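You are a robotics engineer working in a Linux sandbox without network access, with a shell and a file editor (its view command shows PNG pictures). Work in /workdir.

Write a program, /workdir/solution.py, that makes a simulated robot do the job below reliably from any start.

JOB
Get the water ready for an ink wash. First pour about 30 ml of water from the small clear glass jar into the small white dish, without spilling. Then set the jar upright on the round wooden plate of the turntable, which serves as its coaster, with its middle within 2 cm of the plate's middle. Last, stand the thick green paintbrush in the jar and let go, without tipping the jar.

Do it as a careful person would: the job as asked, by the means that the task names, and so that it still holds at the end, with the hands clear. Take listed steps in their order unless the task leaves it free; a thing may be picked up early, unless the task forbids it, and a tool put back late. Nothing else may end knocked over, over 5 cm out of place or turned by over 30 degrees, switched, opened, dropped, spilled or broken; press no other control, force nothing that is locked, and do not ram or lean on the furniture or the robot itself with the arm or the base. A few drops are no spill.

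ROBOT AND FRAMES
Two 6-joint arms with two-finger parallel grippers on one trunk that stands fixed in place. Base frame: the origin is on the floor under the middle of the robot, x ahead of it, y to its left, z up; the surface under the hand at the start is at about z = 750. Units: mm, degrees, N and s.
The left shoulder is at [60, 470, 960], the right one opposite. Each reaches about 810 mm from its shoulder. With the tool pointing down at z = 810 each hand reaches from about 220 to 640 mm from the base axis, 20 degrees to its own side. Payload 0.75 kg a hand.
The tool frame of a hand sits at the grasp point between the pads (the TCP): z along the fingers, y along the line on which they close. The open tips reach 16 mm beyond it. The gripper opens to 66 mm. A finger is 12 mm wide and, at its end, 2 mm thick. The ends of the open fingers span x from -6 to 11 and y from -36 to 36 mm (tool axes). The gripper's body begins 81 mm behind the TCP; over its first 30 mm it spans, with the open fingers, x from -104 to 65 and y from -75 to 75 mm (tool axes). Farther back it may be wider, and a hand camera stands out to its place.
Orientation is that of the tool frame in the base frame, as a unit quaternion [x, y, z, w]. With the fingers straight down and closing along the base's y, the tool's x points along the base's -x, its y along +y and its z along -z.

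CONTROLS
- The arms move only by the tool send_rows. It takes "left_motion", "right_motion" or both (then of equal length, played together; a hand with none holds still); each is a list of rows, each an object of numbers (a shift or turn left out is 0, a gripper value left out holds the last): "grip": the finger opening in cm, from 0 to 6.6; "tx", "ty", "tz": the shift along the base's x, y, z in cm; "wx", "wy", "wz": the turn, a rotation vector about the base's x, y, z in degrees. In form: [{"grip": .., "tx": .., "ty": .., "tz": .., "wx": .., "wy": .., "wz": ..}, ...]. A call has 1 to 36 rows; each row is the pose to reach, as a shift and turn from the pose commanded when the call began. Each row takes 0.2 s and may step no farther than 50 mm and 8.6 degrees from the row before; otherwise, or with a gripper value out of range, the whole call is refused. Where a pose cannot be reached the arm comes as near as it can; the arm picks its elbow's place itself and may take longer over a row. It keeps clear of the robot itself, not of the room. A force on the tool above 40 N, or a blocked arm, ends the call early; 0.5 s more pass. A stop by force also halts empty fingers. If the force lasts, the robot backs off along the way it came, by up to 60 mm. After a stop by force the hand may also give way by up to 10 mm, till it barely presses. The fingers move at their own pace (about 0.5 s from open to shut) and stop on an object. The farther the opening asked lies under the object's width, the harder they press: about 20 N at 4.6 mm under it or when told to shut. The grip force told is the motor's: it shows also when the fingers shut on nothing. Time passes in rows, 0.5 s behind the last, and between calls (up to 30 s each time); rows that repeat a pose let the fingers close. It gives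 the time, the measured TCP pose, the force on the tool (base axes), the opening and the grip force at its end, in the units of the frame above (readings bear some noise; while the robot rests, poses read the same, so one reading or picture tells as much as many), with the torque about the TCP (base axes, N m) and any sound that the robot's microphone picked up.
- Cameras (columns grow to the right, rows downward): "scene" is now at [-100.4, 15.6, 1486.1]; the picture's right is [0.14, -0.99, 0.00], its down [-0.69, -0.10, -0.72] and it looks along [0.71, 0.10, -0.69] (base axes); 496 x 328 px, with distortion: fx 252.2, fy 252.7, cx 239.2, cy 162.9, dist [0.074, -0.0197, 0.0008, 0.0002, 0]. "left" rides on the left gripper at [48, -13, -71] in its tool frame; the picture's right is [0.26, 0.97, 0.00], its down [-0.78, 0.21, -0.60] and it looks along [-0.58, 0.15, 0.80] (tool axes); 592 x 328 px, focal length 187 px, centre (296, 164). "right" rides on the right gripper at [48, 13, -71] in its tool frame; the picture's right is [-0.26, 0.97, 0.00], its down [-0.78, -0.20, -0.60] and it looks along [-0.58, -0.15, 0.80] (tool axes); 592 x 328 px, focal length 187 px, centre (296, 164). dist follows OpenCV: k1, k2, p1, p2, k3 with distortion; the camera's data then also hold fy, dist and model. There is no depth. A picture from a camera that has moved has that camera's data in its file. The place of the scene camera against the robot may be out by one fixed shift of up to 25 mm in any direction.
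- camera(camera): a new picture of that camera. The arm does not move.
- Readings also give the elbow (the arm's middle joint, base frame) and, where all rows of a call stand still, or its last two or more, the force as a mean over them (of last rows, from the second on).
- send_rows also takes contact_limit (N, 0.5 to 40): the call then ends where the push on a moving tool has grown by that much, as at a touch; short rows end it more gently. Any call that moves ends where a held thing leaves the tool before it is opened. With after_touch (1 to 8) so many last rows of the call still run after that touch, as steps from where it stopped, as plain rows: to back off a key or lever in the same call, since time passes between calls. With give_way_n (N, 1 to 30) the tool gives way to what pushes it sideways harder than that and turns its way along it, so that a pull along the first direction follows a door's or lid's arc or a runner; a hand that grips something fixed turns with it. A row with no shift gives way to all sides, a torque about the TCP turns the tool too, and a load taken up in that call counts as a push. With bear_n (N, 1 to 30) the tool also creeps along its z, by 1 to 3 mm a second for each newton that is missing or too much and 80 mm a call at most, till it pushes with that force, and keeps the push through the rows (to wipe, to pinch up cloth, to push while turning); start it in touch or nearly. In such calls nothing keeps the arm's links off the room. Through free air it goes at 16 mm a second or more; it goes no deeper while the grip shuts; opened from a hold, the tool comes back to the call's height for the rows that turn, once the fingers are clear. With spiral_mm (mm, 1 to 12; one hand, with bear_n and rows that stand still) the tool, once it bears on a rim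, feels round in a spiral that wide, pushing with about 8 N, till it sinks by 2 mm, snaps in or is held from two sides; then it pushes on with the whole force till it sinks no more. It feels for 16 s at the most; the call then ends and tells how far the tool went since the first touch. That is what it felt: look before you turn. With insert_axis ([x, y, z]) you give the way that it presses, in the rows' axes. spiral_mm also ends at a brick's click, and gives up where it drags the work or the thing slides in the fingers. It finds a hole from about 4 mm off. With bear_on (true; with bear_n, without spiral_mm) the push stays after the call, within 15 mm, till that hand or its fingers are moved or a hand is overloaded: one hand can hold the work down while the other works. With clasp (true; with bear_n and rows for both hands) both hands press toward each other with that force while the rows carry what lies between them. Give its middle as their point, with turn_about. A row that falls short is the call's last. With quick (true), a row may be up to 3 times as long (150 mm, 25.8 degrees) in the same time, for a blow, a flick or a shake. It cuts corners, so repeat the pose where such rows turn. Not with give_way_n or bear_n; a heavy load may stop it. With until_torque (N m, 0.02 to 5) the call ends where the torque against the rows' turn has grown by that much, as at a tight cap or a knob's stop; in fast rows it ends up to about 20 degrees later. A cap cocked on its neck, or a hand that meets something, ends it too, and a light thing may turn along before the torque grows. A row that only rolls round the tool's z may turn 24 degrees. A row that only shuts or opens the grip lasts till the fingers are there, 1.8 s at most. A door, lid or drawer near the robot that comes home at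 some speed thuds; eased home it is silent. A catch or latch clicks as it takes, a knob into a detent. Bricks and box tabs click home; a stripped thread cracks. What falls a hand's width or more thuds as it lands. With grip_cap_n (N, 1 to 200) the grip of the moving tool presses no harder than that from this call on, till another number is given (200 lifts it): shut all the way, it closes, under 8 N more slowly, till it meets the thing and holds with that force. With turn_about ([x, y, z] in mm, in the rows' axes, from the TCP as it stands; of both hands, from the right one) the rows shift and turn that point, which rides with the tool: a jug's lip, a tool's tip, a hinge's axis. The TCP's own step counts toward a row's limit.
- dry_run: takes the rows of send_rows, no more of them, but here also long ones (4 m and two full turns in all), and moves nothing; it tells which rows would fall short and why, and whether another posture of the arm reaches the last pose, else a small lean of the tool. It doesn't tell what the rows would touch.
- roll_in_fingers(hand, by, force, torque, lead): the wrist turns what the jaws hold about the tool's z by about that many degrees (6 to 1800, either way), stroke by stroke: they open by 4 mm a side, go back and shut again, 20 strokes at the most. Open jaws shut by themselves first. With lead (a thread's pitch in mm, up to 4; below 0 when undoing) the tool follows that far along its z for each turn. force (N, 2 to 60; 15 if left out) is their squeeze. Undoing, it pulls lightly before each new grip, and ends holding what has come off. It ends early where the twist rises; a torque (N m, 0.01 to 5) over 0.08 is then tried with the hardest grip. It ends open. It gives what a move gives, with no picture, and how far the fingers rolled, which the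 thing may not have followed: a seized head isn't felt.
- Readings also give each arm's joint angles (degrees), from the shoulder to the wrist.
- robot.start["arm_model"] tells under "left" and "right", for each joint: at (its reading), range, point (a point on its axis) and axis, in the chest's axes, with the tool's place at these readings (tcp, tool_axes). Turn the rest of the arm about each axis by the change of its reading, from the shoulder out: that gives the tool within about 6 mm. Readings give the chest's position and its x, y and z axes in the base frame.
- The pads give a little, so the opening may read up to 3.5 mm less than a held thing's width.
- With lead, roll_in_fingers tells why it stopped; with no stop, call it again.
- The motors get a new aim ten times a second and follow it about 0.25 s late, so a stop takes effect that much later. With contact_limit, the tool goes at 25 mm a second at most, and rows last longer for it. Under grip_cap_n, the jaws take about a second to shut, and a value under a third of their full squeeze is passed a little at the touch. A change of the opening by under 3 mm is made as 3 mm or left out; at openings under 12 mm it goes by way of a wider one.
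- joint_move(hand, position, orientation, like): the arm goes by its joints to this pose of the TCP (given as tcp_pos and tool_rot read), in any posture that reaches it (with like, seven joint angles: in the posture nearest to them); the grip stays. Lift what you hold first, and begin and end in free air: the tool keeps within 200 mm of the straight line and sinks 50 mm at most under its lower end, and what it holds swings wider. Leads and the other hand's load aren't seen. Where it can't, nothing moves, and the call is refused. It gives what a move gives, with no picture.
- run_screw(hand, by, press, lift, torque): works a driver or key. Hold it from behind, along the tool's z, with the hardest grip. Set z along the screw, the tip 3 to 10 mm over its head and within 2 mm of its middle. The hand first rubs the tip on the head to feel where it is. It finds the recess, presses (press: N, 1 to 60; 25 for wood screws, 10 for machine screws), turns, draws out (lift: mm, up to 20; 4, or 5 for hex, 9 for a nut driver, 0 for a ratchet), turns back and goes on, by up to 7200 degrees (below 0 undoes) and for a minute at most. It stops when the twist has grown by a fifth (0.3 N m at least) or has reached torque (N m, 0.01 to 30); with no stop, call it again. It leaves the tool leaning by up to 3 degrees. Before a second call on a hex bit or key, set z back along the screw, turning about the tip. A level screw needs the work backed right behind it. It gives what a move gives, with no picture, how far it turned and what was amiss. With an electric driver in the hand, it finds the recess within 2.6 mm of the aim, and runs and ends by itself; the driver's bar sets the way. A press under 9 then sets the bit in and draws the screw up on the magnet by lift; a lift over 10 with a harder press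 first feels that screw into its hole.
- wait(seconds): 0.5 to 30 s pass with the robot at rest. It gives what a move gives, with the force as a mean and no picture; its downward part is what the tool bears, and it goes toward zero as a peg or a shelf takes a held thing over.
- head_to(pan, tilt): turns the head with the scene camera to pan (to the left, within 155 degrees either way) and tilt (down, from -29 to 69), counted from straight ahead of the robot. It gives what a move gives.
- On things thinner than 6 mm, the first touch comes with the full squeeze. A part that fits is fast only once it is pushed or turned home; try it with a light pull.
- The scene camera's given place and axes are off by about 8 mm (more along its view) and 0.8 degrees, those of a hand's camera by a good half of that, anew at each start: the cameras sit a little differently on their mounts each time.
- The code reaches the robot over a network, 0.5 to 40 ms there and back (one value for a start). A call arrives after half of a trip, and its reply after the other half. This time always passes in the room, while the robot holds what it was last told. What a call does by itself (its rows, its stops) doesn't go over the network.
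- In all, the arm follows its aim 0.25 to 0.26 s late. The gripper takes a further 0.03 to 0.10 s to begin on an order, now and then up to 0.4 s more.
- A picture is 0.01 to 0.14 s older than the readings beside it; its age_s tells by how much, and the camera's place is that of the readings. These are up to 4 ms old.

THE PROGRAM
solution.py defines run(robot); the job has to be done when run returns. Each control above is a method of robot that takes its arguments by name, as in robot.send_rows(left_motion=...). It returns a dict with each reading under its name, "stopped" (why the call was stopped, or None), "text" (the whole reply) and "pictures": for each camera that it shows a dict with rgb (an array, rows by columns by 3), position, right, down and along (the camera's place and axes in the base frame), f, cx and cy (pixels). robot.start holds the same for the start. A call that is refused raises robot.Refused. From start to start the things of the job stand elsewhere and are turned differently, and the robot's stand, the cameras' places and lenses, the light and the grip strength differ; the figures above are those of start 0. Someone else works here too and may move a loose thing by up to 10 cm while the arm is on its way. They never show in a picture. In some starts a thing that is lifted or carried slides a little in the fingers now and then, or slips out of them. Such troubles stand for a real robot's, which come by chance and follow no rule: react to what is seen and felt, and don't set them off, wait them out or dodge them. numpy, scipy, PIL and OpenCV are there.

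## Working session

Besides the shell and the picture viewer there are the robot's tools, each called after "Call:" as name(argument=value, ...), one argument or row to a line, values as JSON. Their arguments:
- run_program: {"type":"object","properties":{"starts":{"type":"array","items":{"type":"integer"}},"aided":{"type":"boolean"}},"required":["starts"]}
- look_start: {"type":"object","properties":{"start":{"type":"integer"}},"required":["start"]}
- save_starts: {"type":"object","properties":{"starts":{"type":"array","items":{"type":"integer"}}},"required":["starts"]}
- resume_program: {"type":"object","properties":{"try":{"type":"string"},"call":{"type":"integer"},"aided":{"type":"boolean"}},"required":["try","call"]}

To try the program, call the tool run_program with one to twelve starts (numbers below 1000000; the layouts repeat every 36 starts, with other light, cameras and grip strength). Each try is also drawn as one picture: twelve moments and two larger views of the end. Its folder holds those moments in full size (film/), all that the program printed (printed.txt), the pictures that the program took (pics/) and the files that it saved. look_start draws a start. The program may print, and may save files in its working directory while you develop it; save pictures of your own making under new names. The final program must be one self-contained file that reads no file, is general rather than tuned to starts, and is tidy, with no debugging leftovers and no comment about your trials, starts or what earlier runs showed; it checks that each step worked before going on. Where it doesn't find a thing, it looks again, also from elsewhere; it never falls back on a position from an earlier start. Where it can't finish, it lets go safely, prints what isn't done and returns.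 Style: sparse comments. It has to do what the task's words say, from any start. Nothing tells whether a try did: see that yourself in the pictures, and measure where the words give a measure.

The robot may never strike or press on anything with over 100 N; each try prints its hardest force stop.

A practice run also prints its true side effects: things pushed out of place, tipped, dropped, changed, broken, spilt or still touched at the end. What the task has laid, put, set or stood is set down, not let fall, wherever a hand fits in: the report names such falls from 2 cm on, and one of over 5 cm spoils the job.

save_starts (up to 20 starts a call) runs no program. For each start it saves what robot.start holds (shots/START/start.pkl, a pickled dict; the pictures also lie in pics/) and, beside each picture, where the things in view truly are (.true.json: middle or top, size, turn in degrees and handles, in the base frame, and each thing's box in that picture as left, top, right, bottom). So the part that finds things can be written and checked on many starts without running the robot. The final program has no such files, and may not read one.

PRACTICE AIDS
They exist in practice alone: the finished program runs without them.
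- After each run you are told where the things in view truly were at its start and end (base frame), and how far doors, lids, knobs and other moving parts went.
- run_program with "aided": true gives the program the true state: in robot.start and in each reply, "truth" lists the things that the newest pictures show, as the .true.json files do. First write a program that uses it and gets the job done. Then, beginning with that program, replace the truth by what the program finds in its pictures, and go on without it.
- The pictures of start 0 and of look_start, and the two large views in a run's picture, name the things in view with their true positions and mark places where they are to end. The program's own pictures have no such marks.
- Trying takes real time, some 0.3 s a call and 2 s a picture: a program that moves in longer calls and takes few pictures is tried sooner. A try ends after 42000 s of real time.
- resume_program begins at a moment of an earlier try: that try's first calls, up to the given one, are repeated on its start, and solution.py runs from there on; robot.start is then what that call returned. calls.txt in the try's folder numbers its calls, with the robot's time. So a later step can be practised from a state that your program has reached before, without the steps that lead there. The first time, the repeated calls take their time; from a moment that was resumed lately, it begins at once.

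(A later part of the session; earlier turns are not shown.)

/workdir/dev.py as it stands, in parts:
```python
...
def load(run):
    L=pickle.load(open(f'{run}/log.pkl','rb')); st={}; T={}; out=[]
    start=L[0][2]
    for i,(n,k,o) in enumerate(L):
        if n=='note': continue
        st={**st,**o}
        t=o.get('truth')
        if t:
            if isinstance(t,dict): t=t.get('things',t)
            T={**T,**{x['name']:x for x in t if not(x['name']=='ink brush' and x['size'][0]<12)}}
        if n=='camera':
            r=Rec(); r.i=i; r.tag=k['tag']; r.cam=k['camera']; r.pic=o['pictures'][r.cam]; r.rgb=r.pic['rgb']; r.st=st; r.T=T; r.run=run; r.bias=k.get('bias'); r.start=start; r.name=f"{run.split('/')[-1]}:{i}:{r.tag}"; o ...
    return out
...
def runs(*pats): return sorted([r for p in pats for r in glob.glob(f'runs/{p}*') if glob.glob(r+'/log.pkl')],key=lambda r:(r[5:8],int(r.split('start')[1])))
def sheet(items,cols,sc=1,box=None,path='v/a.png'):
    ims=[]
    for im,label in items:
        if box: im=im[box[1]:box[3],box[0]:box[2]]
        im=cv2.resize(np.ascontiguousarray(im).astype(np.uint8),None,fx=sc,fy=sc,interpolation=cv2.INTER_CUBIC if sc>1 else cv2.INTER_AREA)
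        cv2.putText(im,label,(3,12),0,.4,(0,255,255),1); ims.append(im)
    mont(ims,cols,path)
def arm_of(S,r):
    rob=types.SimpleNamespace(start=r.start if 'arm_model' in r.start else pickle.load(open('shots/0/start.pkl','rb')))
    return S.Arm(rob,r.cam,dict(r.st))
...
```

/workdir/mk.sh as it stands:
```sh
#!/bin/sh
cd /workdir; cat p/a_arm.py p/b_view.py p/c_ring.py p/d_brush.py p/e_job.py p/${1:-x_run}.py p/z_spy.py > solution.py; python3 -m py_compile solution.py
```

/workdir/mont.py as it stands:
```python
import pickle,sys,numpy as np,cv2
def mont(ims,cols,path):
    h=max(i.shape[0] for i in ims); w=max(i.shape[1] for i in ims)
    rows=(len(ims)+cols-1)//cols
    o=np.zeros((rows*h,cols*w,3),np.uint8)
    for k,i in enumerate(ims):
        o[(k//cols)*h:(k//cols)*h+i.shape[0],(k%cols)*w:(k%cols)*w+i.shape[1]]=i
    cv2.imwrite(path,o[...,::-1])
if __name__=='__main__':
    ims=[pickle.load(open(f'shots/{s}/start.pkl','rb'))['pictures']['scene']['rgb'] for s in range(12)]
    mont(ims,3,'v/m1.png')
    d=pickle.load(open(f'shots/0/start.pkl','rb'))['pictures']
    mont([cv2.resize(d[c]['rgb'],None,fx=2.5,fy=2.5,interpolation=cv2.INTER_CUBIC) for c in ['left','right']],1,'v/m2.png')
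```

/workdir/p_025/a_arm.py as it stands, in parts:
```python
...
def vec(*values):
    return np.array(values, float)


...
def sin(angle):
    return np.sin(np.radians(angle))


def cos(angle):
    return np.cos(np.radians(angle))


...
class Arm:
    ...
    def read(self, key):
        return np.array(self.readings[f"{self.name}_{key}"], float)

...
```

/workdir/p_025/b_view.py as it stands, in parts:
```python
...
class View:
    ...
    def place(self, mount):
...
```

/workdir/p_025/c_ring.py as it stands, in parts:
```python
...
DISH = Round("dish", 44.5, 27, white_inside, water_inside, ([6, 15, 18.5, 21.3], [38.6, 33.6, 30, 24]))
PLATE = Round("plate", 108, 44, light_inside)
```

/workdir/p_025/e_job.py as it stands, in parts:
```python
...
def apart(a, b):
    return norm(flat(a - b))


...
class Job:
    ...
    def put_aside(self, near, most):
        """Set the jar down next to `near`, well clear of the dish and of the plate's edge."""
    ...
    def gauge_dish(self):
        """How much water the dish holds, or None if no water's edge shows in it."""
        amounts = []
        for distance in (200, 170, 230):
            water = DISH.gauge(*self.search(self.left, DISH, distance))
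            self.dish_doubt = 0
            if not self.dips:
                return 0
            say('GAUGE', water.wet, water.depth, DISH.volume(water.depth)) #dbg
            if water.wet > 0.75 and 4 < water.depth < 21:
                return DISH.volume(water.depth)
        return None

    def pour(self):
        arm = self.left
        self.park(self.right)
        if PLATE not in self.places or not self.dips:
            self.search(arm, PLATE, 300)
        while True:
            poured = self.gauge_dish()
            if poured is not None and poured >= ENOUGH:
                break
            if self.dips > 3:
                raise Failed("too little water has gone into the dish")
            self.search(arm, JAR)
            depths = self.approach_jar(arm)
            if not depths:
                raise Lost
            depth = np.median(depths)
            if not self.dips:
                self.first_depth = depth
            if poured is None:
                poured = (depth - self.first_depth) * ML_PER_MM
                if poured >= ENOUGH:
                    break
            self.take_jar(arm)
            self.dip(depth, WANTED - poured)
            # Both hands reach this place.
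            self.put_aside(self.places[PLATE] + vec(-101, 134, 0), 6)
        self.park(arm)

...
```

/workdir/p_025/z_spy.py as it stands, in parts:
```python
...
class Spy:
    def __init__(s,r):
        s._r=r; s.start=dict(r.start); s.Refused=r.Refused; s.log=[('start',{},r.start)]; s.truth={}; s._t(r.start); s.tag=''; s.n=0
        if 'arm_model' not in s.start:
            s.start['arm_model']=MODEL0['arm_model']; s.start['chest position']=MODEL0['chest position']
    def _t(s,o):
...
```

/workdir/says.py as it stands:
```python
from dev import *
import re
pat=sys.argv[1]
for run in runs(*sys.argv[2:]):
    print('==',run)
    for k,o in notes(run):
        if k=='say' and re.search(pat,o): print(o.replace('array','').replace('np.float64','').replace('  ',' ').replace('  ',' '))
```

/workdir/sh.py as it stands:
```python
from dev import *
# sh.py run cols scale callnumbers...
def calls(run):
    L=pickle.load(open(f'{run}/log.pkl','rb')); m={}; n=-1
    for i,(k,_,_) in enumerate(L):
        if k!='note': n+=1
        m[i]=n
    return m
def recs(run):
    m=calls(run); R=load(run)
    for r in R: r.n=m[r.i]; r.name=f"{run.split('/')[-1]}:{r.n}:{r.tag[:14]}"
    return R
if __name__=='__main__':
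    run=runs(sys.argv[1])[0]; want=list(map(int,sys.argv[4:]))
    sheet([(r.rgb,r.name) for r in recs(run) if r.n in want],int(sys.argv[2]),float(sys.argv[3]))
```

Call:
run_program(
  starts=[76,77,78,79,80,81,82,83,84,85,86,87],
  aided=true,
)

```text
start 76: the program ran to its end; ended at 217 s after 143 calls; force stops 0; side effects: none; picture: runs/026_start76/film.png
truly, at the start (base frame, mm): water jar middle [360.0, 80.0, 794.0], turned -39.0 degrees; mixing dish middle [578.0, 336.0, 765.0], turned -92.0 degrees; turntable top [470.0, -100.0, 795.0], turned -90.0 degrees; ink brush middle [470.0, -250.0, 756.0], turned -90.0 degrees; turntable plate middle [470.0, -100.0, 788.0], turned to -0.0 degrees (shut 0.0, open 360.0)
truly, at the end (base frame, mm): water jar middle [470.0, -99.0, 839.0], turned -60.0 degrees; mixing dish middle [578.0, 336.0, 765.0], turned -92.0 degrees; turntable top [470.0, -100.0, 795.0], turned -95.0 degrees; ink brush middle [476.0, -82.0, 880.0], turned -61.0 degrees; turntable plate middle [470.0, -100.0, 788.0], turned to -5.4 degrees (shut 0.0, open 360.0)
truly, parts that move: turntable plate turns from 0 (shut) to 360 (open) degrees: -0 at the start, -5.7 to -0 on the way, -5.4 at the end

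start 77: the program ran to its end; ended at 227 s after 149 calls; force stops 0; side effects: none; picture: runs/026_start77/film.png
truly, at the start (base frame, mm): water jar middle [629.0, 137.0, 794.0], turned 9.0 degrees; mixing dish middle [528.0, 305.0, 765.0], turned 106.0 degrees; turntable top [520.0, -100.0, 795.0], turned -90.0 degrees; ink brush middle [520.0, -250.0, 756.0], turned -90.0 degrees; turntable plate middle [520.0, -100.0, 788.0], turned to -0.0 degrees (shut 0.0, open 360.0)
truly, at the end (base frame, mm): water jar middle [523.0, -102.0, 839.0], turned -32.0 degrees; mixing dish middle [528.0, 305.0, 765.0], turned 106.0 degrees; turntable top [520.0, -100.0, 795.0], turned -89.0 degrees; ink brush middle [532.0, -87.0, 880.0], turned -43.0 degrees
truly, parts that move: turntable plate turns from 0 (shut) to 360 (open) degrees: -0 at the start, -0.4 to 0.8 on the way, 0.8 at the end

start 78: the program ran to its end; ended at 265 s after 179 calls; force stops 0; side effects: none; picture: runs/026_start78/film.png
truly, at the start (base frame, mm): water jar middle [412.0, 49.0, 794.0], turned 109.0 degrees; mixing dish middle [366.0, 220.0, 765.0], turned 132.0 degrees; turntable top [470.0, -100.0, 795.0], turned -90.0 degrees; ink brush middle [470.0, -250.0, 756.0], turned -90.0 degrees; turntable plate middle [470.0, -100.0, 788.0], turned to -0.0 degrees (shut 0.0, open 360.0)
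truly, at the end (base frame, mm): water jar middle [472.0, -100.0, 839.0], turned 100.0 degrees; mixing dish middle [366.0, 220.0, 765.0], turned 132.0 degrees; turntable top [470.0, -100.0, 795.0], turned -91.0 degrees; ink brush middle [477.0, -83.0, 880.0], turned -49.0 degrees; turntable plate middle [470.0, -100.0, 788.0], turned to -1.2 degrees (shut 0.0, open 360.0)
truly, parts that move: turntable plate turns from 0 (shut) to 360 (open) degrees: -0 at the start, -1.2 to -0 on the way, -1.2 at the end
recover 83 ['place_jar', 'take_jar', 'check_grip']

start 79: the program ran to its end; ended at 217 s after 141 calls; force stops 0; side effects: none; picture: runs/026_start79/film.png
truly, at the start (base frame, mm): water jar middle [518.0, 61.0, 794.0], turned 0.0 degrees; mixing dish middle [576.0, 248.0, 765.0], turned -97.0 degrees; turntable top [520.0, -100.0, 795.0], turned -90.0 degrees; ink brush middle [520.0, -250.0, 756.0], turned -90.0 degrees; turntable plate middle [520.0, -100.0, 788.0], turned to -0.0 degrees (shut 0.0, open 360.0)
truly, at the end (base frame, mm): water jar middle [522.0, -99.0, 839.0], turned -24.0 degrees; mixing dish middle [576.0, 248.0, 765.0], turned -97.0 degrees; turntable top [520.0, -100.0, 795.0], turned -96.0 degrees; ink brush middle [526.0, -82.0, 880.0], turned -69.0 degrees
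truly, parts that move: turntable plate turns from 0 (shut) to 360 (open) degrees: -0 at the start, -6.3 to -0 on the way, -6.3 at the end

start 80: the program ran to its end; ended at 216 s after 150 calls; force stops 0; side effects: none; picture: runs/026_start80/film.png
truly, at the start (base frame, mm): water jar middle [552.0, 129.0, 794.0], turned 171.0 degrees; mixing dish middle [495.0, 264.0, 765.0], turned -114.0 degrees; turntable top [470.0, -100.0, 795.0], turned -90.0 degrees; ink brush middle [470.0, -250.0, 756.0], turned -90.0 degrees; turntable plate middle [470.0, -100.0, 788.0], turned to -0.0 degrees (shut 0.0, open 360.0)
truly, at the end (base frame, mm): water jar middle [469.0, -97.0, 839.0], turned 137.0 degrees; mixing dish middle [495.0, 264.0, 765.0], turned -114.0 degrees; turntable top [470.0, -100.0, 795.0], turned -93.0 degrees; ink brush middle [470.0, -78.0, 880.0], turned -97.0 degrees
truly, parts that move: turntable plate turns from 0 (shut) to 360 (open) degrees: -0 at the start, -2.6 to -0 on the way, -2.5 at the end

start 81: the program ran to its end; ended at 294 s after 212 calls; force stops 0; side effects: none; picture: runs/026_start81/film.png
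truly, at the start (base frame, mm): water jar middle [479.0, 96.0, 794.0], turned -18.0 degrees; mixing dish middle [536.0, 228.0, 765.0], turned 152.0 degrees; turntable top [470.0, -50.0, 795.0], turned -90.0 degrees; ink brush middle [470.0, -200.0, 756.0], turned -90.0 degrees; turntable plate middle [470.0, -50.0, 788.0], turned to -0.0 degrees (shut 0.0, open 360.0)
truly, at the end (base frame, mm): water jar middle [473.0, -49.0, 839.0], turned -33.0 degrees; mixing dish middle [536.0, 228.0, 765.0], turned 152.0 degrees; turntable top [470.0, -52.0, 795.0], turned -88.0 degrees; ink brush middle [475.0, -30.0, 880.0], turned -68.0 degrees
truly, parts that move: turntable plate turns from 0 (shut) to 360 (open) degrees: -0 at the start, -0 to 9.4 on the way, 2.2 at the end
   STOP 27 stopped in row 4 (left hand): the held thing left the tool; the commanded pose is now the measured one
recover 27 ['pour', 'dip', 'carry', 'go']
recover 115 ['place_jar', 'carry', 'check_grip']

start 82: the program ran to its end; ended at 217 s after 143 calls; force stops 0; side effects: none; picture: runs/026_start82/film.png
truly, at the start (base frame, mm): water jar middle [492.0, 65.0, 794.0], turned 95.0 degrees; mixing dish middle [506.0, 271.0, 765.0], turned -126.0 degrees; turntable top [470.0, -150.0, 795.0], turned -90.0 degrees; ink brush middle [470.0, -300.0, 756.0], turned -90.0 degrees; turntable plate middle [470.0, -150.0, 788.0], turned to -0.0 degrees (shut 0.0, open 360.0)
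truly, at the end (base frame, mm): water jar middle [468.0, -147.0, 839.0], turned 72.0 degrees; mixing dish middle [506.0, 271.0, 765.0], turned -126.0 degrees; ink brush middle [470.0, -129.0, 880.0], turned -70.0 degrees; turntable plate middle [470.0, -150.0, 788.0], turned to -1.5 degrees (shut 0.0, open 360.0)
truly, parts that move: turntable plate turns from 0 (shut) to 360 (open) degrees: -0 at the start, -3 to -0 on the way, -1.5 at the end

start 83: the program ran to its end; ended at 220 s after 145 calls; force stops 0; side effects: none; picture: runs/026_start83/film.png
truly, at the start (base frame, mm): water jar middle [550.0, 73.0, 794.0], turned 64.0 degrees; mixing dish middle [398.0, 314.0, 765.0], turned 118.0 degrees; turntable top [470.0, -100.0, 795.0], turned -90.0 degrees; ink brush middle [470.0, -250.0, 756.0], turned -90.0 degrees; turntable plate middle [470.0, -100.0, 788.0], turned to -0.0 degrees (shut 0.0, open 360.0)
truly, at the end (base frame, mm): water jar middle [472.0, -101.0, 839.0], turned 34.0 degrees; mixing dish middle [398.0, 314.0, 765.0], turned 118.0 degrees; turntable top [470.0, -100.0, 795.0], turned -95.0 degrees; ink brush middle [473.0, -82.0, 880.0], turned -90.0 degrees; turntable plate middle [470.0, -100.0, 788.0], turned to -5.5 degrees (shut 0.0, open 360.0)
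truly, parts that move: turntable plate turns from 0 (shut) to 360 (open) degrees: -0 at the start, -5.5 to -0 on the way, -5.5 at the end

start 84: the program ran to its end; ended at 237 s after 144 calls; force stops 0; side effects: none; picture: runs/026_start84/film.png
truly, at the start (base frame, mm): water jar middle [467.0, 70.0, 794.0], turned -104.0 degrees; mixing dish middle [372.0, 345.0, 765.0], turned 67.0 degrees; turntable top [420.0, -100.0, 795.0], turned -90.0 degrees; ink brush middle [420.0, -250.0, 756.0], turned -90.0 degrees; turntable plate middle [420.0, -100.0, 788.0], turned to -0.0 degrees (shut 0.0, open 360.0)
truly, at the end (base frame, mm): water jar middle [421.0, -100.0, 839.0], turned -132.0 degrees; mixing dish middle [372.0, 345.0, 765.0], turned 67.0 degrees; turntable top [420.0, -100.0, 795.0], turned -94.0 degrees; ink brush middle [428.0, -83.0, 880.0], turned -37.0 degrees; turntable plate middle [420.0, -100.0, 788.0], turned to -4.5 degrees (shut 0.0, open 360.0)
truly, parts that move: turntable plate turns from 0 (shut) to 360 (open) degrees: -0 at the start, -4.5 to -0 on the way, -4.5 at the end

start 85: the program ran to its end; ended at 222 s after 149 calls; force stops 0; side effects: none; picture: runs/026_start85/film.png
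truly, at the start (base frame, mm): water jar middle [577.0, 110.0, 794.0], turned -26.0 degrees; mixing dish middle [401.0, 268.0, 765.0], turned 89.0 degrees; turntable top [470.0, -100.0, 795.0], turned -90.0 degrees; ink brush middle [470.0, -250.0, 756.0], turned -90.0 degrees; turntable plate middle [470.0, -100.0, 788.0], turned to -0.0 degrees (shut 0.0, open 360.0)
truly, at the end (base frame, mm): water jar middle [469.0, -102.0, 839.0], turned -57.0 degrees; mixing dish middle [401.0, 268.0, 765.0], turned 89.0 degrees; turntable top [470.0, -100.0, 795.0], turned -100.0 degrees; ink brush middle [477.0, -85.0, 880.0], turned -46.0 degrees
truly, parts that move: turntable plate turns from 0 (shut) to 360 (open) degrees: -0 at the start, -9.8 to -0 on the way, -9.8 at the end

start 86: the program ran to its end; ended at 214 s after 139 calls; force stops 0; side effects: none; picture: runs/026_start86/film.png
truly, at the start (base frame, mm): water jar middle [411.0, 146.0, 794.0], turned -116.0 degrees; mixing dish middle [359.0, 347.0, 765.0], turned -19.0 degrees; turntable top [420.0, -50.0, 795.0], turned -90.0 degrees; ink brush middle [420.0, -200.0, 756.0], turned -90.0 degrees; turntable plate middle [420.0, -50.0, 788.0], turned to -0.0 degrees (shut 0.0, open 360.0)
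truly, at the end (base frame, mm): water jar middle [421.0, -50.0, 839.0], turned -150.0 degrees; mixing dish middle [359.0, 347.0, 765.0], turned -19.0 degrees; turntable top [420.0, -50.0, 795.0], turned -93.0 degrees; ink brush middle [423.0, -31.0, 880.0], turned -60.0 degrees
truly, parts that move: turntable plate turns from 0 (shut) to 360 (open) degrees: -0 at the start, -3.6 to -0 on the way, -3.2 at the end

start 87: the program ran to its end; ended at 182 s after 104 calls; force stops 0; side effects: water jar tipped; spilled 123 ml or g; water jar was dropped, not set down; something was spilt; picture: runs/026_start87/film.png
truly, at the start (base frame, mm): water jar middle [402.0, 96.0, 794.0], turned -1.0 degrees; mixing dish middle [547.0, 302.0, 765.0], turned -78.0 degrees; turntable top [470.0, -150.0, 795.0], turned -90.0 degrees; ink brush middle [470.0, -300.0, 756.0], turned -90.0 degrees; turntable plate middle [470.0, -150.0, 788.0], turned to -0.0 degrees (shut 0.0, open 360.0)
truly, at the end (base frame, mm): mixing dish middle [547.0, 302.0, 765.0], turned -78.0 degrees; turntable top [470.0, -150.0, 795.0], turned -90.0 degrees; ink brush middle [470.0, -300.0, 756.0], turned -90.0 degrees; turntable plate middle [470.0, -150.0, 788.0], turned to -0.0 degrees (shut 0.0, open 360.0)
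truly, parts that move: turntable plate turns from 0 (shut) to 360 (open) degrees: -0 at the start, -0 to -0 on the way, -0 at the end
   STOP 82 stopped in row 4 (right hand): the held thing left the tool; the commanded pose is now the measured one
   TXT 82 ['heard: thud, thud, thud']
recover 82 ['place_jar', 'carry', 'go']
Stopped: the jar is not to be seen.
Not done: setting the jar on the plate.
Not done: standing the brush in the jar.
```

```bash
cd /workdir; python3 says.py '.' 026_start87 | cut -c1-230 | sed -n '18,75p'; cat t21.py; python3 says.py 'GAUGE' 026
```

```text
[19] see jar left (([399.9, 101.4, 837.5]), ([ 1.9, -0.3]), (0.88))
[19] water 37.85 0.69 [-0.7 0.9 0. ]
[21] see dish left None
[21] see jar left (([400.9, 99.6, 837.1]), ([ 1.3, -0.6]), (0.96))
[21] water 37.90 0.70 [-0.6 1.3 0. ]
[23] in 0.93 [0. 1.4 0.9] [ 0.8 -2. 0. ] -0.20 [ 0. 0.3 -0.1 -0.6 1. -3.1]
[25] held 0.57 [-4.4 25.7 -8.8] axis [-23.1 -15.7 -50. ] tilt 0.92 w 5.00 wet 0.62 38.55 true [[402.0, 91.0, 795.0], 1]
[27] held 0.59 [-4.4 25.8 -8.7] axis [-23.1 -15.7 -50. ] tilt 1.13 w 5.00 wet 0.59 38.55 true [[400.0, 93.0, 805.0], 1]
[27] yaw 0
[31] held 0.63 [-4.3 26. -8.7] axis [-22.4 -15.2 -50.5] tilt 0.85 w 4.90 wet 0.66 39.51 true [[511.0, 208.0, 831.0], 1]
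[31] dish 0.89 [ 1. -7.1 4.5]
[31] tilt 0.85 1 jar-dish error [ 3.9 0.8 -4.1]
[33] held 0.63 [-4.4 26. -9.1] axis [-21.9 -15.9 -50.5] tilt 27.08 w 4.90 wet 0.51 40.88 true [[529.0, 253.0, 857.0], 28]
[33] dish 0.64 [ 1.3 3.5 -1.9]
[33] tilt 27.08 28 jar-dish error [ 2.9 0.1 -2.8]
[35] held 0.63 [-4.2 25.8 -9.1] axis [-22.4 -15.8 -50.3] tilt 43.45 w 4.80 wet 0.40 38.04 true [[520.0, 239.0, 832.0], 44]
[35] dish 0.47 [-0.6 0.7 -2.1]
[35] tilt 43.45 44 jar-dish error [ 3.2 -0.6 -2.2]
[38] ready 47.00 48 brim 53.25 peak 63.12 depth 37.90 amount 30
[40] held 0.61 [-4.3 25.9 -9.6] axis [-21.7 -16.6 -50.3] tilt 34.37 w 4.80 wet 0.58 47.77 true [[528.0, 249.0, 851.0], 36]
[43] held 0.57 [-4.1 26.1 -9. ] axis [-21.5 -15.4 -50.8] tilt 1.63 w 4.30 wet 0.64 49.50 true [[510.0, 204.0, 831.0], 2]
[53] down [ 1.6 -0.8 -1.7] 6.69
[53] put [[374.0, -10.0, 794.0], 0]
[57] see dish left (([543.1, 303.1, 785.7]), ([-1.1, -0.3]), (1.0))
[59] see dish left (([543.6, 303.6, 781.2]), ([-1.1, -0.6]), (1.0))
[59] GAUGE 1.00 11.88 29.18
[63] see dish right None
[63] see jar right (([368.3, -4.4, 838.8]), ([1.2, 0.3]), (0.83))
[65] see dish right None
[65] see jar right (([370. , -6.8, 839.2]), ([2.2, 1.6]), (0.83))
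[67] see plate right (([ 468.7, -161.3, 797.3]), ([0.2, 0.6]), (0.99))
[69] see plate right (([ 468.4, -161.9, 797.6]), ([0.2, 0.6]), (1.0))
[71] see dish right None
[71] see jar right (([377.8, -17. , 833.1]), ([0.1, 0.5]), (0.91))
[71] water 48.10 0.81 [-0.5 0.1 0. ]
[73] see dish right None
[73] see jar right (([377.9, -16. , 837.1]), ([0.3, 0.8]), (0.92))
[73] water 47.93 0.80 [-0.3 -0.3 0. ]
[75] see dish right None
[75] see jar right (([378.3, -16.2, 836.8]), ([0.5, 0.4]), (0.9))
[75] water 47.75 0.73 [-0.5 -0.1 0. ]
[77] in 0.80 [ 1.2 0.8 -0.1] [ 0.9 0.6 -0. ] -0.42 [ 0. 0.2 0.3 -2.4 -0. -1.5]
[79] held 0.42 [ -5.5 -25.8 -9.3] axis [-22.7 16.3 -50. ] tilt 1.84 w 5.20 wet 0.52 48.32 true [[371.0, -8.0, 796.0], 3]
[81] held 0.43 [ -5.5 -25.8 -9.4] axis [-22.5 16.5 -50. ] tilt 2.03 w 5.20 wet 0.54 49.11 true [[370.0, -9.0, 804.0], 3]
[82] RECOVER [' File "solution.py", line 631, in go', ' raise Lost'] ['attempt', 'work', 'place_jar', 'carry', 'go']
[86] see dish right None
[86] see jar right None
[88] see dish right None
[88] see jar right None
[90] see dish right None
[90] see jar right None
[92] see dish right None
[92] see jar right None
[94] see dish right (([539.1, 268.3, 792.8]), ([ 6.3, -4.2]), (0.92))
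[94] see jar right None
[96] see dish right None
[96] see jar right None
[98] see dish right None
from sh import *
def trace(run,lo,hi,cam):
    L=pickle.load(open(run+'/log.pkl','rb')); n=-1
    for k,a,o in L:
        if k=='note': continue
        n+=1
        if lo<=n<=hi and k=='send_rows':
            t=o.get('truth') or []; t=t.get('things',t) if isinstance(t,dict) else t
            j=[(x['centre'],x['tilt']) for x in t if x['name']=='water jar']
            print(n,a['tag'][:14],len(a.get(cam+'_motion',[])),'t',o['time'],o[cam+'_tcp_pos'],'w',o[cam+'_gripper_width'],o[cam+'_grasp_force'],j,o[cam+'_joint angles'] if 0 else '',o['stopped'] or '')
if __name__=='__main__': trace(runs(sys.argv[1])[0],int(sys.argv[2]),int(sys.argv[3]),sys.argv[4])
== runs/026_start76
[58] GAUGE 0.99 12.93 25.13
== runs/026_start77
[59] GAUGE 0.99 9.83 37.45
== runs/026_start78
[56] GAUGE 0.99 11.84 29.32
== runs/026_start79
[55] GAUGE 1.00 10.59 34.32
== runs/026_start80
[62] GAUGE 0.98 12.99 24.92
== runs/026_start81
[87] GAUGE 0.95 12.60 26.40
== runs/026_start82
[57] GAUGE 1.00 12.07 28.43
== runs/026_start83
[58] GAUGE 1.00 11.57 30.38
== runs/026_start84
[61] GAUGE 0.99 10.80 33.46
== runs/026_start85
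[63] GAUGE 0.96 10.13 36.22
== runs/026_start86
[53] GAUGE 0.99 11.73 29.74
== runs/026_start87
[59] GAUGE 1.00 11.88 29.18
```

```bash
cd /workdir && cat > t47.py <<'E'
from dev import *
from sh import calls
# every call with width and grip force while the jar is held
run=runs(sys.argv[1])[0]; lo,hi=int(sys.argv[2]),int(sys.argv[3])
L=pickle.load(open(run+'/log.pkl','rb')); n=-1
for k,a,o in L:
    if k=='note': continue
    n+=1
    if lo<=n<=hi and k=='send_rows':
        h='left' if 'left_motion' in a else 'right'
        m=a[h+'_motion']
        print(n,a['tag'],h,len(m),'t',o['time'],'p',np.array(o[h+'_tcp_pos']),'w',o[h+'_gripper_width'],'g',o[h+'_grasp_force'],'F',np.array(o[h+'_contact_force']),o['stopped'] or '')
E
python3 t47.py 026_start87 70 86; echo; python3 t47.py 026_start81 18 30;  echo; python3 t47.py 026_start81 108 122; echo; python3 t47.py 026_start78 76 90
```

```text
70 approach_jar<place_jar right 10 t 112.8 p [345.6 -42.3 924.6] w 28.0 g 0.1 F [ -9.3 -11.2   0.1] 
72 approach_jar<place_jar right 2 t 116.7 p [346.5 -27.3 903. ] w 28.0 g 0.0 F [ -7.6 -11.8   2. ] 
74 approach_jar<place_jar right 2 t 120.4 p [349.8 -14.2 878.9] w 28.0 g 0.1 F [ -8.2 -12.8   2.1] 
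76 take_jar<place_jar right 6 t 124.4 p [351.    6.2 840.9] w 28.0 g 0.1 F [ -8.3 -11.7   2.8] 
78 take_jar<place_jar right 5 t 126.3 p [349.9   7.4 840.6] w 5.2 g 32.7 F [-7.4 -9.4  3.9] 
80 go<take_jar right 3 t 127.9 p [348.8   6.  849.4] w 5.2 g 32.9 F [ -0.4   0.5 -12. ] 
82 go<carry right 4 t 130.1 p [351.5   8.7 910.2] w 0.0 g 25.8 F [0.  1.5 0.7] stopped in row 4 (right hand): the held thing left the tool; the commanded pose is now the measured one
83 release<free_hands right 3 t 131.5 p [352.4   8.  909.9] w 28.0 g 0.0 F [-1.4 -3.  -1. ] 
84 release<free_hands right 7 t 133.6 p [349.1 -26.8 968.7] w 28.0 g 0.1 F [10.3 12.2 -2.3] 
85 search<place_jar right 5 t 135.2 p [ 331.1  -59.1 1120.5] w 65.9 g 0.0 F [-10.5 -15.7 -10. ] 

18 approach_jar<pour left 2 t 35.1 p [453.7  97.1 877.3] w 28.1 g 0.0 F [-11.5  10.2   1.6] 
20 take_jar<pour left 6 t 39.3 p [460.1  75.2 838. ] w 28.1 g 0.0 F [-11.4   9.3   3.7] 
22 take_jar<pour left 5 t 41.0 p [460.5  74.7 837.4] w 4.5 g 28.0 F [-8.1  8.1  4.3] 
24 go<take_jar left 3 t 42.7 p [458.8  75.  844.8] w 4.5 g 28.5 F [  0.6  -1.  -12.3] 
25 go<take_jar left 2 t 43.6 p [461.2  75.3 851.9] w 4.5 g 27.8 F [ -1.2  -0.6 -12.5] 
27 go<carry left 4 t 45.7 p [463.7  72.1 906.4] w 0.0 g 22.0 F [-1.1  1.9 -0.5] stopped in row 4 (left hand): the held thing left the tool; the commanded pose is now the measured one
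28 release<free_hands left 3 t 47.0 p [463.7  72.2 906.3] w 28.1 g 0.1 F [-0.5 -0.6  0. ] 
29 release<free_hands left 8 t 49.2 p [452.4 106.1 964.3] w 28.1 g 0.1 F [ 13.5 -11.   -2.1] 
30 park<pour right 1 t 50.1 p [ 303.6 -399.9 1052.3] w 66.0 g 0.1 F [-0.3 -1.7  6.6] 

108 go<take_jar right 3 t 160.5 p [332.8 102.1 842. ] w 4.5 g 27.9 F [ -1.3  -3.  -12.7] 
109 go<take_jar right 2 t 161.4 p [334.2 104.4 851.4] w 4.5 g 27.8 F [ -1.4  -2.8 -13. ] 
111 go<carry right 4 t 162.9 p [335.5 105.5 898.3] w 4.5 g 28.4 F [ -2.1  -3.  -12.3] 
112 go<carry right 6 t 164.7 p [386.3  39.1 906.7] w 9.0 g 0.2 F [15.  20.9 -0.1] 
113 go<carry right 1 t 165.4 p [387.7  39.7 906.3] w 3.3 g 27.8 F [ 2.5  5.  10.8] 
114 go<carry right 1 t 166.1 p [387.2  41.6 905.6] w 3.3 g 27.9 F [-13.5 -13.    6.2] 
116 go<carry right 5 t 168.1 p [384.9  39.4 895.9] w 3.2 g 28.3 F [-14.5 -20.7  -1.6] 
117 go<carry right 2 t 169.0 p [387.6  44.1 903.7] w 3.2 g 27.7 F [ -1.3  -2.2 -11. ] 
118 go<carry right 3 t 170.1 p [402.7   9.2 911.4] w 3.2 g 28.2 F [17.3 23.2 -3.5] 
119 go<touch_down right 2 t 171.0 p [404.9   7.  907. ] w 3.2 g 28.1 F [3.1 4.8 4.4] 
120 go<touch_down right 1 t 171.7 p [402.9   9.9 904.8] w 3.2 g 28.3 F [-14.8 -19.7  -5. ] 
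121 touch_down<set_down right 3 t 172.8 p [401.3  10.2 899.7] w 3.2 g 27.7 F [4.  5.  3.2] 
122 touch_down<set_down right 3 t 174.0 p [401.7  10.8 897.6] w 3.2 g 28.2 F [ 0.7 -1.   3.6] 

77 take_jar<place_jar right 1 t 123.6 p [335.   57.4 846. ] w 28.1 g 0.0 F [-2.4 -2.2 -9. ] 
79 take_jar<place_jar right 5 t 125.4 p [339.1  57.4 852. ] w 3.9 g 32.8 F [ 6.2  7.6 -3.4] 
81 go<take_jar right 3 t 127.1 p [336.8  54.7 853.9] w 3.8 g 33.6 F [  2.2   1.4 -11.3] 
82 go<take_jar right 3 t 128.3 p [337.8  56.8 864.7] w 3.8 g 33.2 F [ -0.1  -1.  -12.3] 
84 go<carry right 3 t 129.7 p [333.9  57.2 862.3] w 3.8 g 32.8 F [11.9 20.2 -6.6] 
85 go<touch_down right 1 t 130.4 p [334.9  53.8 855.4] w 3.8 g 33.3 F [2.7 4.5 2.7] 
86 go<touch_down right 1 t 131.1 p [339.1  59.8 862.7] w 3.8 g 31.8 F [-11.2 -17.7  -1.9] 
87 go<touch_down right 1 t 131.9 p [337.7  55.4 857.7] w 3.8 g 33.4 F [2.3 2.2 0.4] 
88 touch_down<set_down right 3 t 133.1 p [336.5  56.  853. ] w 3.8 g 33.2 F [2.6 4.1 3.2] 
89 touch_down<set_down right 3 t 134.2 p [336.3  55.  848.7] w 3.8 g 32.8 F [-3.7 -3.1  3. ] 
90 touch_down<set_down right 3 t 135.4 p [337.3  56.4 847. ] w 3.8 g 33.0 F [0.6 1.6 5.8] 
```

```bash
cd /workdir && grep -H -A2 "left the tool" runs/*/printed.txt | cut -c1-170 | sed 's/printed.txt//; s/the commanded pose is now the measured one//' | head -70; ls runs | cut -c1-3 | uniq -c | tr '\n' ' '; ls runs/026_start87 runs/026_start87/film
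```

```text
runs/016_start5/:   STOP 57 stopped in row 5 (left hand): the held thing left the tool; 
runs/016_start5/-Traceback (most recent call last):
runs/016_start5/-  File "solution.py", line 934, in run
--
runs/018_start36/:   STOP 174 stopped in row 1 (right hand): the held thing left the tool; 
--
runs/019_start51/:   STOP 32 stopped in row 6 (left hand): the held thing left the tool; 
runs/019_start51/-recover 32 ['dip', 'carry', 'go']
--
runs/020_start53/:   STOP 306 stopped in row 7 (right hand): the held thing left the tool; 
runs/020_start53/-recover 306 ['place_brush', 'go']
runs/020_start53/:   STOP 340 stopped in row 11 (right hand): the held thing left the tool; 
runs/020_start53/-recover 340 ['place_brush', 'go']
runs/020_start53/-Stopped: things kept slipping or moving.
--
runs/020_start70/:   STOP 142 stopped in row 14 (right hand): the held thing left the tool; 
runs/020_start70/-recover 142 ['place_brush', 'go']
--
runs/021_start53/:   STOP 116 stopped in row 5 (right hand): the held thing left the tool; 
runs/021_start53/-recover 116 ['place_brush', 'go']
runs/021_start53/-recover 138 ['place_brush', 'take_brush']
--
runs/025_start207/:   STOP 27 stopped in row 4 (left hand): the held thing left the tool; 
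runs/025_start207/-recover 27 ['dip', 'carry', 'go']
--
runs/026_start81/:   STOP 27 stopped in row 4 (left hand): the held thing left the tool; 
runs/026_start81/-recover 27 ['pour', 'dip', 'carry', 'go']
runs/026_start81/-recover 115 ['place_jar', 'carry', 'check_grip']
--
runs/026_start87/:   STOP 82 stopped in row 4 (right hand): the held thing left the tool; 
runs/026_start87/-   TXT 82 ['heard: thud, thud, thud']
runs/026_start87/-recover 82 ['place_jar', 'carry', 'go']
      1 003       1 004       1 005       2 006       1 007       1 008       1 009       1 010       6 011       1 012       1 013       3 014       1 015       4 016       2 017       4 018      12 019       8 020      10 021       1 022       8 023       6 024       6 025      12 026 runs/026_start87:
calls.txt
film
film.png
log.pkl
pics
printed.txt
solution.py

runs/026_start87/film:
00_0s.png
01_17s.png
02_39s.png
03_52s.png
04_65s.png
05_82s.png
06_92s.png
07_110s.png
08_124s.png
09_139s.png
10_172s.png
11_182s.png
```

View /workdir/runs/026_start87/film.png

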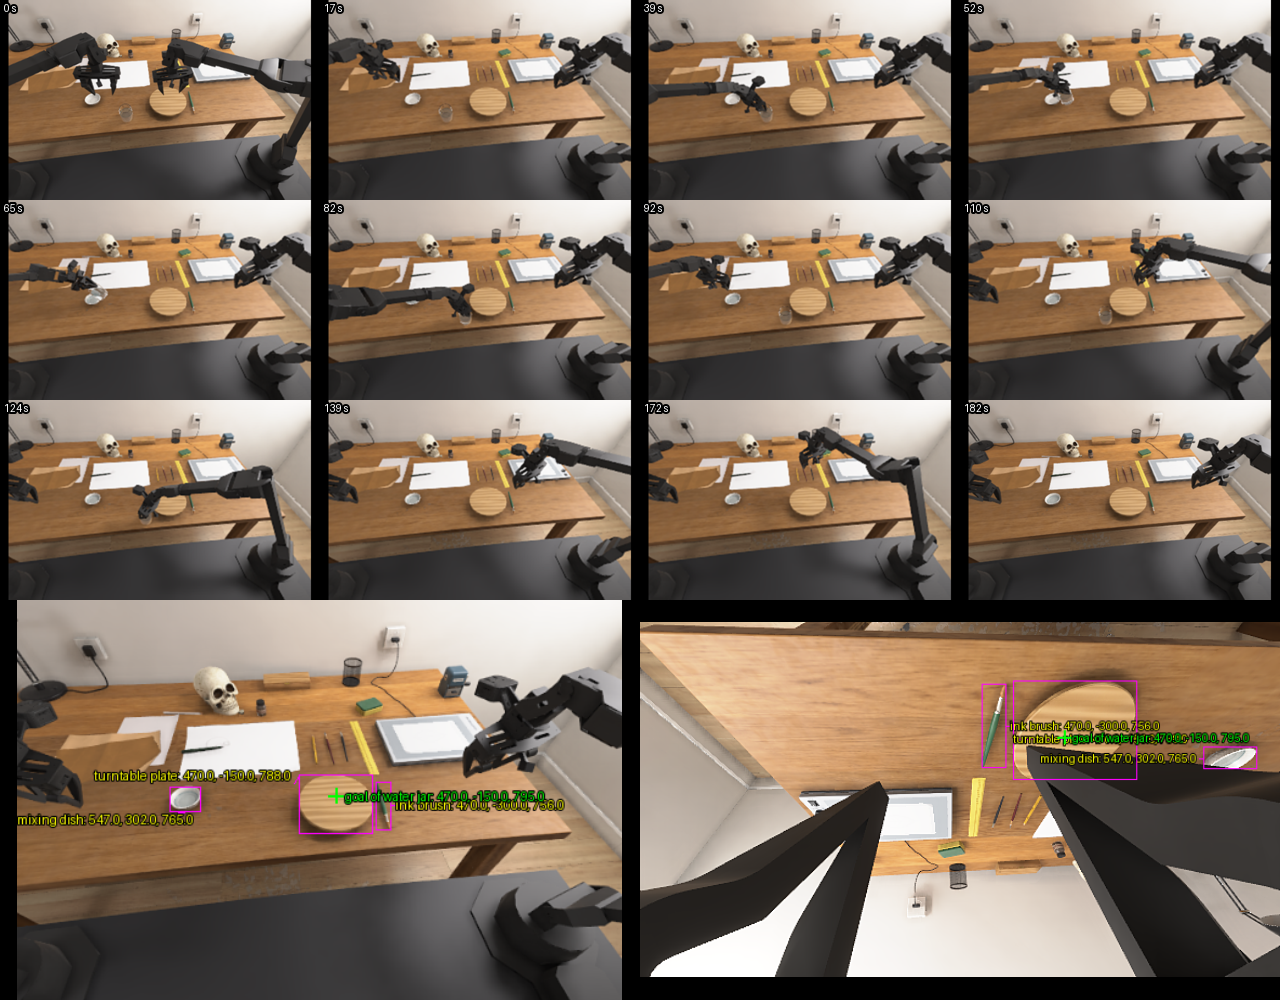

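```bash
cd /workdir && cat > t48.py <<'E'
from dev import *
for run in runs(*sys.argv[1:]):
    L=pickle.load(open(run+'/log.pkl','rb')); n=-1; jar=None; ev=None; P=None
    for k,a,o in L:
        if k=='note': continue
        n+=1
        t=o.get('truth') or []; t=t.get('things',t) if isinstance(t,dict) else t
        j=[(np.array(x['centre']),x['tilt']) for x in t if x['name']=='water jar']
        if k=='send_rows':
            h='left' if 'left_motion' in a else 'right'
            slid=P is not None and 'go<' in a['tag'] and ('carry' in a['tag'] or 'jar' in a['tag']) or 'dip' in a['tag']
            if (o['stopped'] and 'left the tool' in o['stopped'] and 'brush' not in a['tag']) or (slid and P[h+'_gripper_width']<7 and o[h+'_grasp_force']<10):
                ev=n; print(run[5:],n,a['tag'],h,'rows',len(a[h+'_motion']),'from',np.array(P[h+'_tcp_pos']),'to',np.array(o[h+'_tcp_pos']),'w',P[h+'_gripper_width'],o[h+'_gripper_width'],'g',o[h+'_grasp_force'],'jar',jar,(o['stopped'] or '')[:17],[x for x in o['text'].split('\n') if 'heard' in x])
        if j:
            jar=j[0]
            if ev is not None and k=='camera': print('    then',n,jar); ev=None
        if 'left_tcp_pos' in o: P=o
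E
python3 t48.py 016 017 018 019 020 021 023 024 025 026
```

```text
016_start5 37 tip<pour left rows 20 from [478.9 197.6 893.8] to [478.8 199.3 881.9] w 2.3 0.0 g 25.3 jar (array([479., 192., 824.]), 20) stopped in row 5  []
    then 38 (array([469., 181., 794.]), 0)
018_start36 174 park<free_hands left rows 1 from [ 293.5  397.6 1069.9] to [ 293.5  397.6 1069.9] w 66.0 66.0 g 0.1 jar (array([469., -51., 839.]), 0) stopped in row 1  []
    then 179 (array([469., -51., 839.]), 0)
019_start51 32 go<carry left rows 6 from [380.7  76.5 876.1] to [441.  129.1 882. ] w 5.3 0.0 g 21.0 jar (array([400.,  93., 829.]), 1) stopped in row 6  []
    then 37 (array([424., 110., 794.]), 0)
025_start207 27 go<carry left rows 7 from [315.4 103.4 889.4] to [344.6  72.7 888.8] w 4.5 0.0 g 25.6 jar (array([336., 120., 852.]), 1) stopped in row 4  []
    then 32 (array([311.,  62., 794.]), 0)
026_start81 27 go<carry left rows 4 from [461.2  75.3 851.9] to [463.7  72.1 906.4] w 4.5 0.0 g 22.0 jar (array([478.,  95., 809.]), 2) stopped in row 4  []
    then 32 (array([453.,  94., 794.]), 0)
026_start81 112 go<carry right rows 6 from [335.5 105.5 898.3] to [386.3  39.1 906.7] w 4.5 9.0 g 0.2 jar (array([361.,  89., 855.]), 0)  []
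    then 115 (array([402.,  34., 845.]), 15)
026_start87 82 go<carry right rows 4 from [348.8   6.  849.4] to [351.5   8.7 910.2] w 5.2 0.0 g 25.8 jar (array([370.,  -9., 804.]), 3) stopped in row 4  ['heard: thud, thud, thud']
    then 86 (array([ 826., 1115.,   35.]), 90)
```

```bash
cd /workdir && cat > mkx.sh <<'E'
#!/bin/sh
# rows, height (cm)
cat > /workdir/solution.py <<F
import numpy as np
def run(robot):
    N,H=$1,$2
    o=robot.send_rows(right_motion=[{"tz":H*(i+1)/N,"tx":0.0} for i in range(N)])
    print(N,H,o['time'],o['stopped'],o['right_tcp_pos'],o['right_gripper_width'],[x for x in o['text'].split('\n') if 'heard' in x])
    for i in range(2):
        o=robot.camera(camera='scene')
        t=o['truth']; t=t.get('things',t) if isinstance(t,dict) else t
        print(o['time'],[(x['centre'],x['tilt']) for x in t if x['name']=='water jar'])
F
E
chmod +x mkx.sh; ./mkx.sh 10 5.5; sed -n 80,84p runs/026_start87/calls.txt | cut -c1-200
```

```text
80 127.9 s send_rows
81 128.0 s camera
82 130.1 s send_rows
83 131.5 s send_rows
84 133.6 s send_rows
```

Call:
resume_program(
  try="026_start87",
  call=81,
  aided=true,
)

```text
start 87: the program crashed; ended at 131 s after 2 calls; force stops 0; side effects: none; picture: runs/027_start87/film.png
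truly, at the start (base frame, mm): water jar middle [402.0, 96.0, 794.0], turned -1.0 degrees; mixing dish middle [547.0, 302.0, 765.0], turned -78.0 degrees; turntable top [470.0, -150.0, 795.0], turned -90.0 degrees; ink brush middle [470.0, -300.0, 756.0], turned -90.0 degrees; turntable plate middle [470.0, -150.0, 788.0], turned to -0.0 degrees (shut 0.0, open 360.0)
truly, at the end (base frame, mm): water jar middle [333.0, 25.0, 794.0], turned -15.0 degrees; mixing dish middle [547.0, 302.0, 765.0], turned -78.0 degrees; turntable top [470.0, -150.0, 795.0], turned -90.0 degrees; ink brush middle [470.0, -300.0, 756.0], turned -90.0 degrees; turntable plate middle [470.0, -150.0, 788.0], turned to -0.0 degrees (shut 0.0, open 360.0)
truly, parts that move: turntable plate turns from 0 (shut) to 360 (open) degrees: -0 at the start, -0 to -0 on the way, -0 at the end
10 5.5 130.5 stopped in row 8 (right hand): the held thing left the tool; the commanded pose is now the measured one [351.0, 9.0, 898.3] 0.0 []
Traceback (most recent call last):
  File "solution.py", line 9, in run
    print(o['time'],[(x['centre'],x['tilt']) for x in t if x['name']=='water jar'])
          ~^^^^^^^^
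KeyError: 'time'
```

```bash
cd /workdir && rm -f v/a.png && cat > t49.py <<'E'
from dev import *
ims=[]
for s in (15,12,5):
    import os
    d=[x for x in glob.glob('shots/*') if int(x[6:])%36==s][0]
    st=pickle.load(open(d+'/start.pkl','rb')); p=st['pictures']['scene']
    K=np.array([[p['f'],0,p['cx']],[0,p.get('fy',p['f']),p['cy']],[0,0,1]]); R=np.array([p['right'],p['down'],p['along']],float)
    xs=np.arange(150,950,1.6); ys=np.arange(600,-600,-1.6)
    P=np.stack([np.repeat(xs[::-1,None],len(ys),1),np.repeat(ys[None],len(xs),0),np.full((len(xs),len(ys)),750.)],-1)
    L=((P-p['position'])@R.T).reshape(-1,3)
    uv=cv2.projectPoints(L,np.zeros(3),np.zeros(3),K,np.array(p['dist'],float))[0].reshape(len(xs),len(ys),2).astype(np.float32)
    im=cv2.remap(np.ascontiguousarray(p['rgb']),uv,None,cv2.INTER_LINEAR)
    for x in range(200,950,50):
        r=int((xs[-1]-x)/1.6); cv2.line(im,(0,r),(25,r),(255,255,0),1); cv2.putText(im,str(x),(28,r+4),0,.35,(255,255,0),1)
        cv2.line(im,(370,r),(380,r),(255,255,0),1)
    ims.append((im,d))
sheet(ims,3,0.8)
E
python3 t49.py
```

```text
(no output)
```

View /workdir/v/a.png

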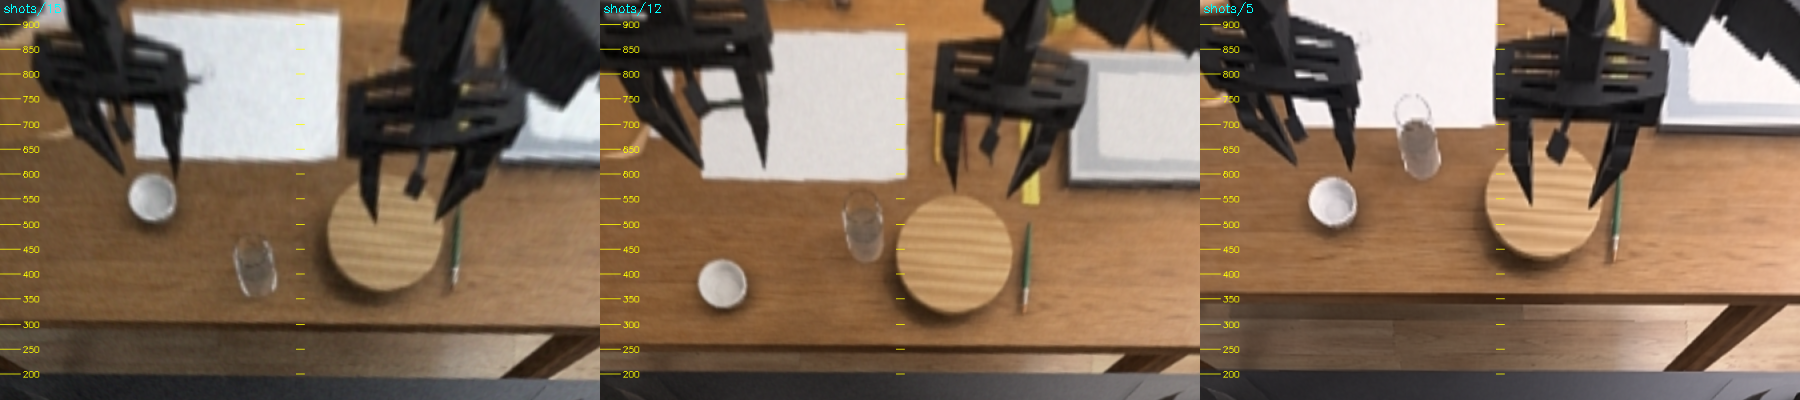

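```bash
cd /workdir && python3 - <<'E'
s=open('p/e_job.py').read()
s=s.replace('''            # Both hands reach this place.
            self.put_aside(self.places[PLATE] + vec(-101, 134, 0), 6)
''','''            self.put_aside(self.meeting_place(), 6)
''')
s=s.replace('''    def pour(self):
''','''    def meeting_place(self):
        """A place beside the plate that both hands reach, as far in from the table's edge as may be."""
        spots = [self.places[PLATE] + 168 * vec(-cos(angle), sin(angle), 0) for angle in range(89, 52, -2)]
        return next((spot for spot in spots
                     if apart(spot, self.right.shoulder) < 630 and apart(spot, self.places[DISH]) > 130), spots[-1])

    def pour(self):
''')
s=s.replace('''        amounts = []
''','')
open('p/e_job.py','w').write(s)
E
./mk.sh
```

```text
(no output)
```

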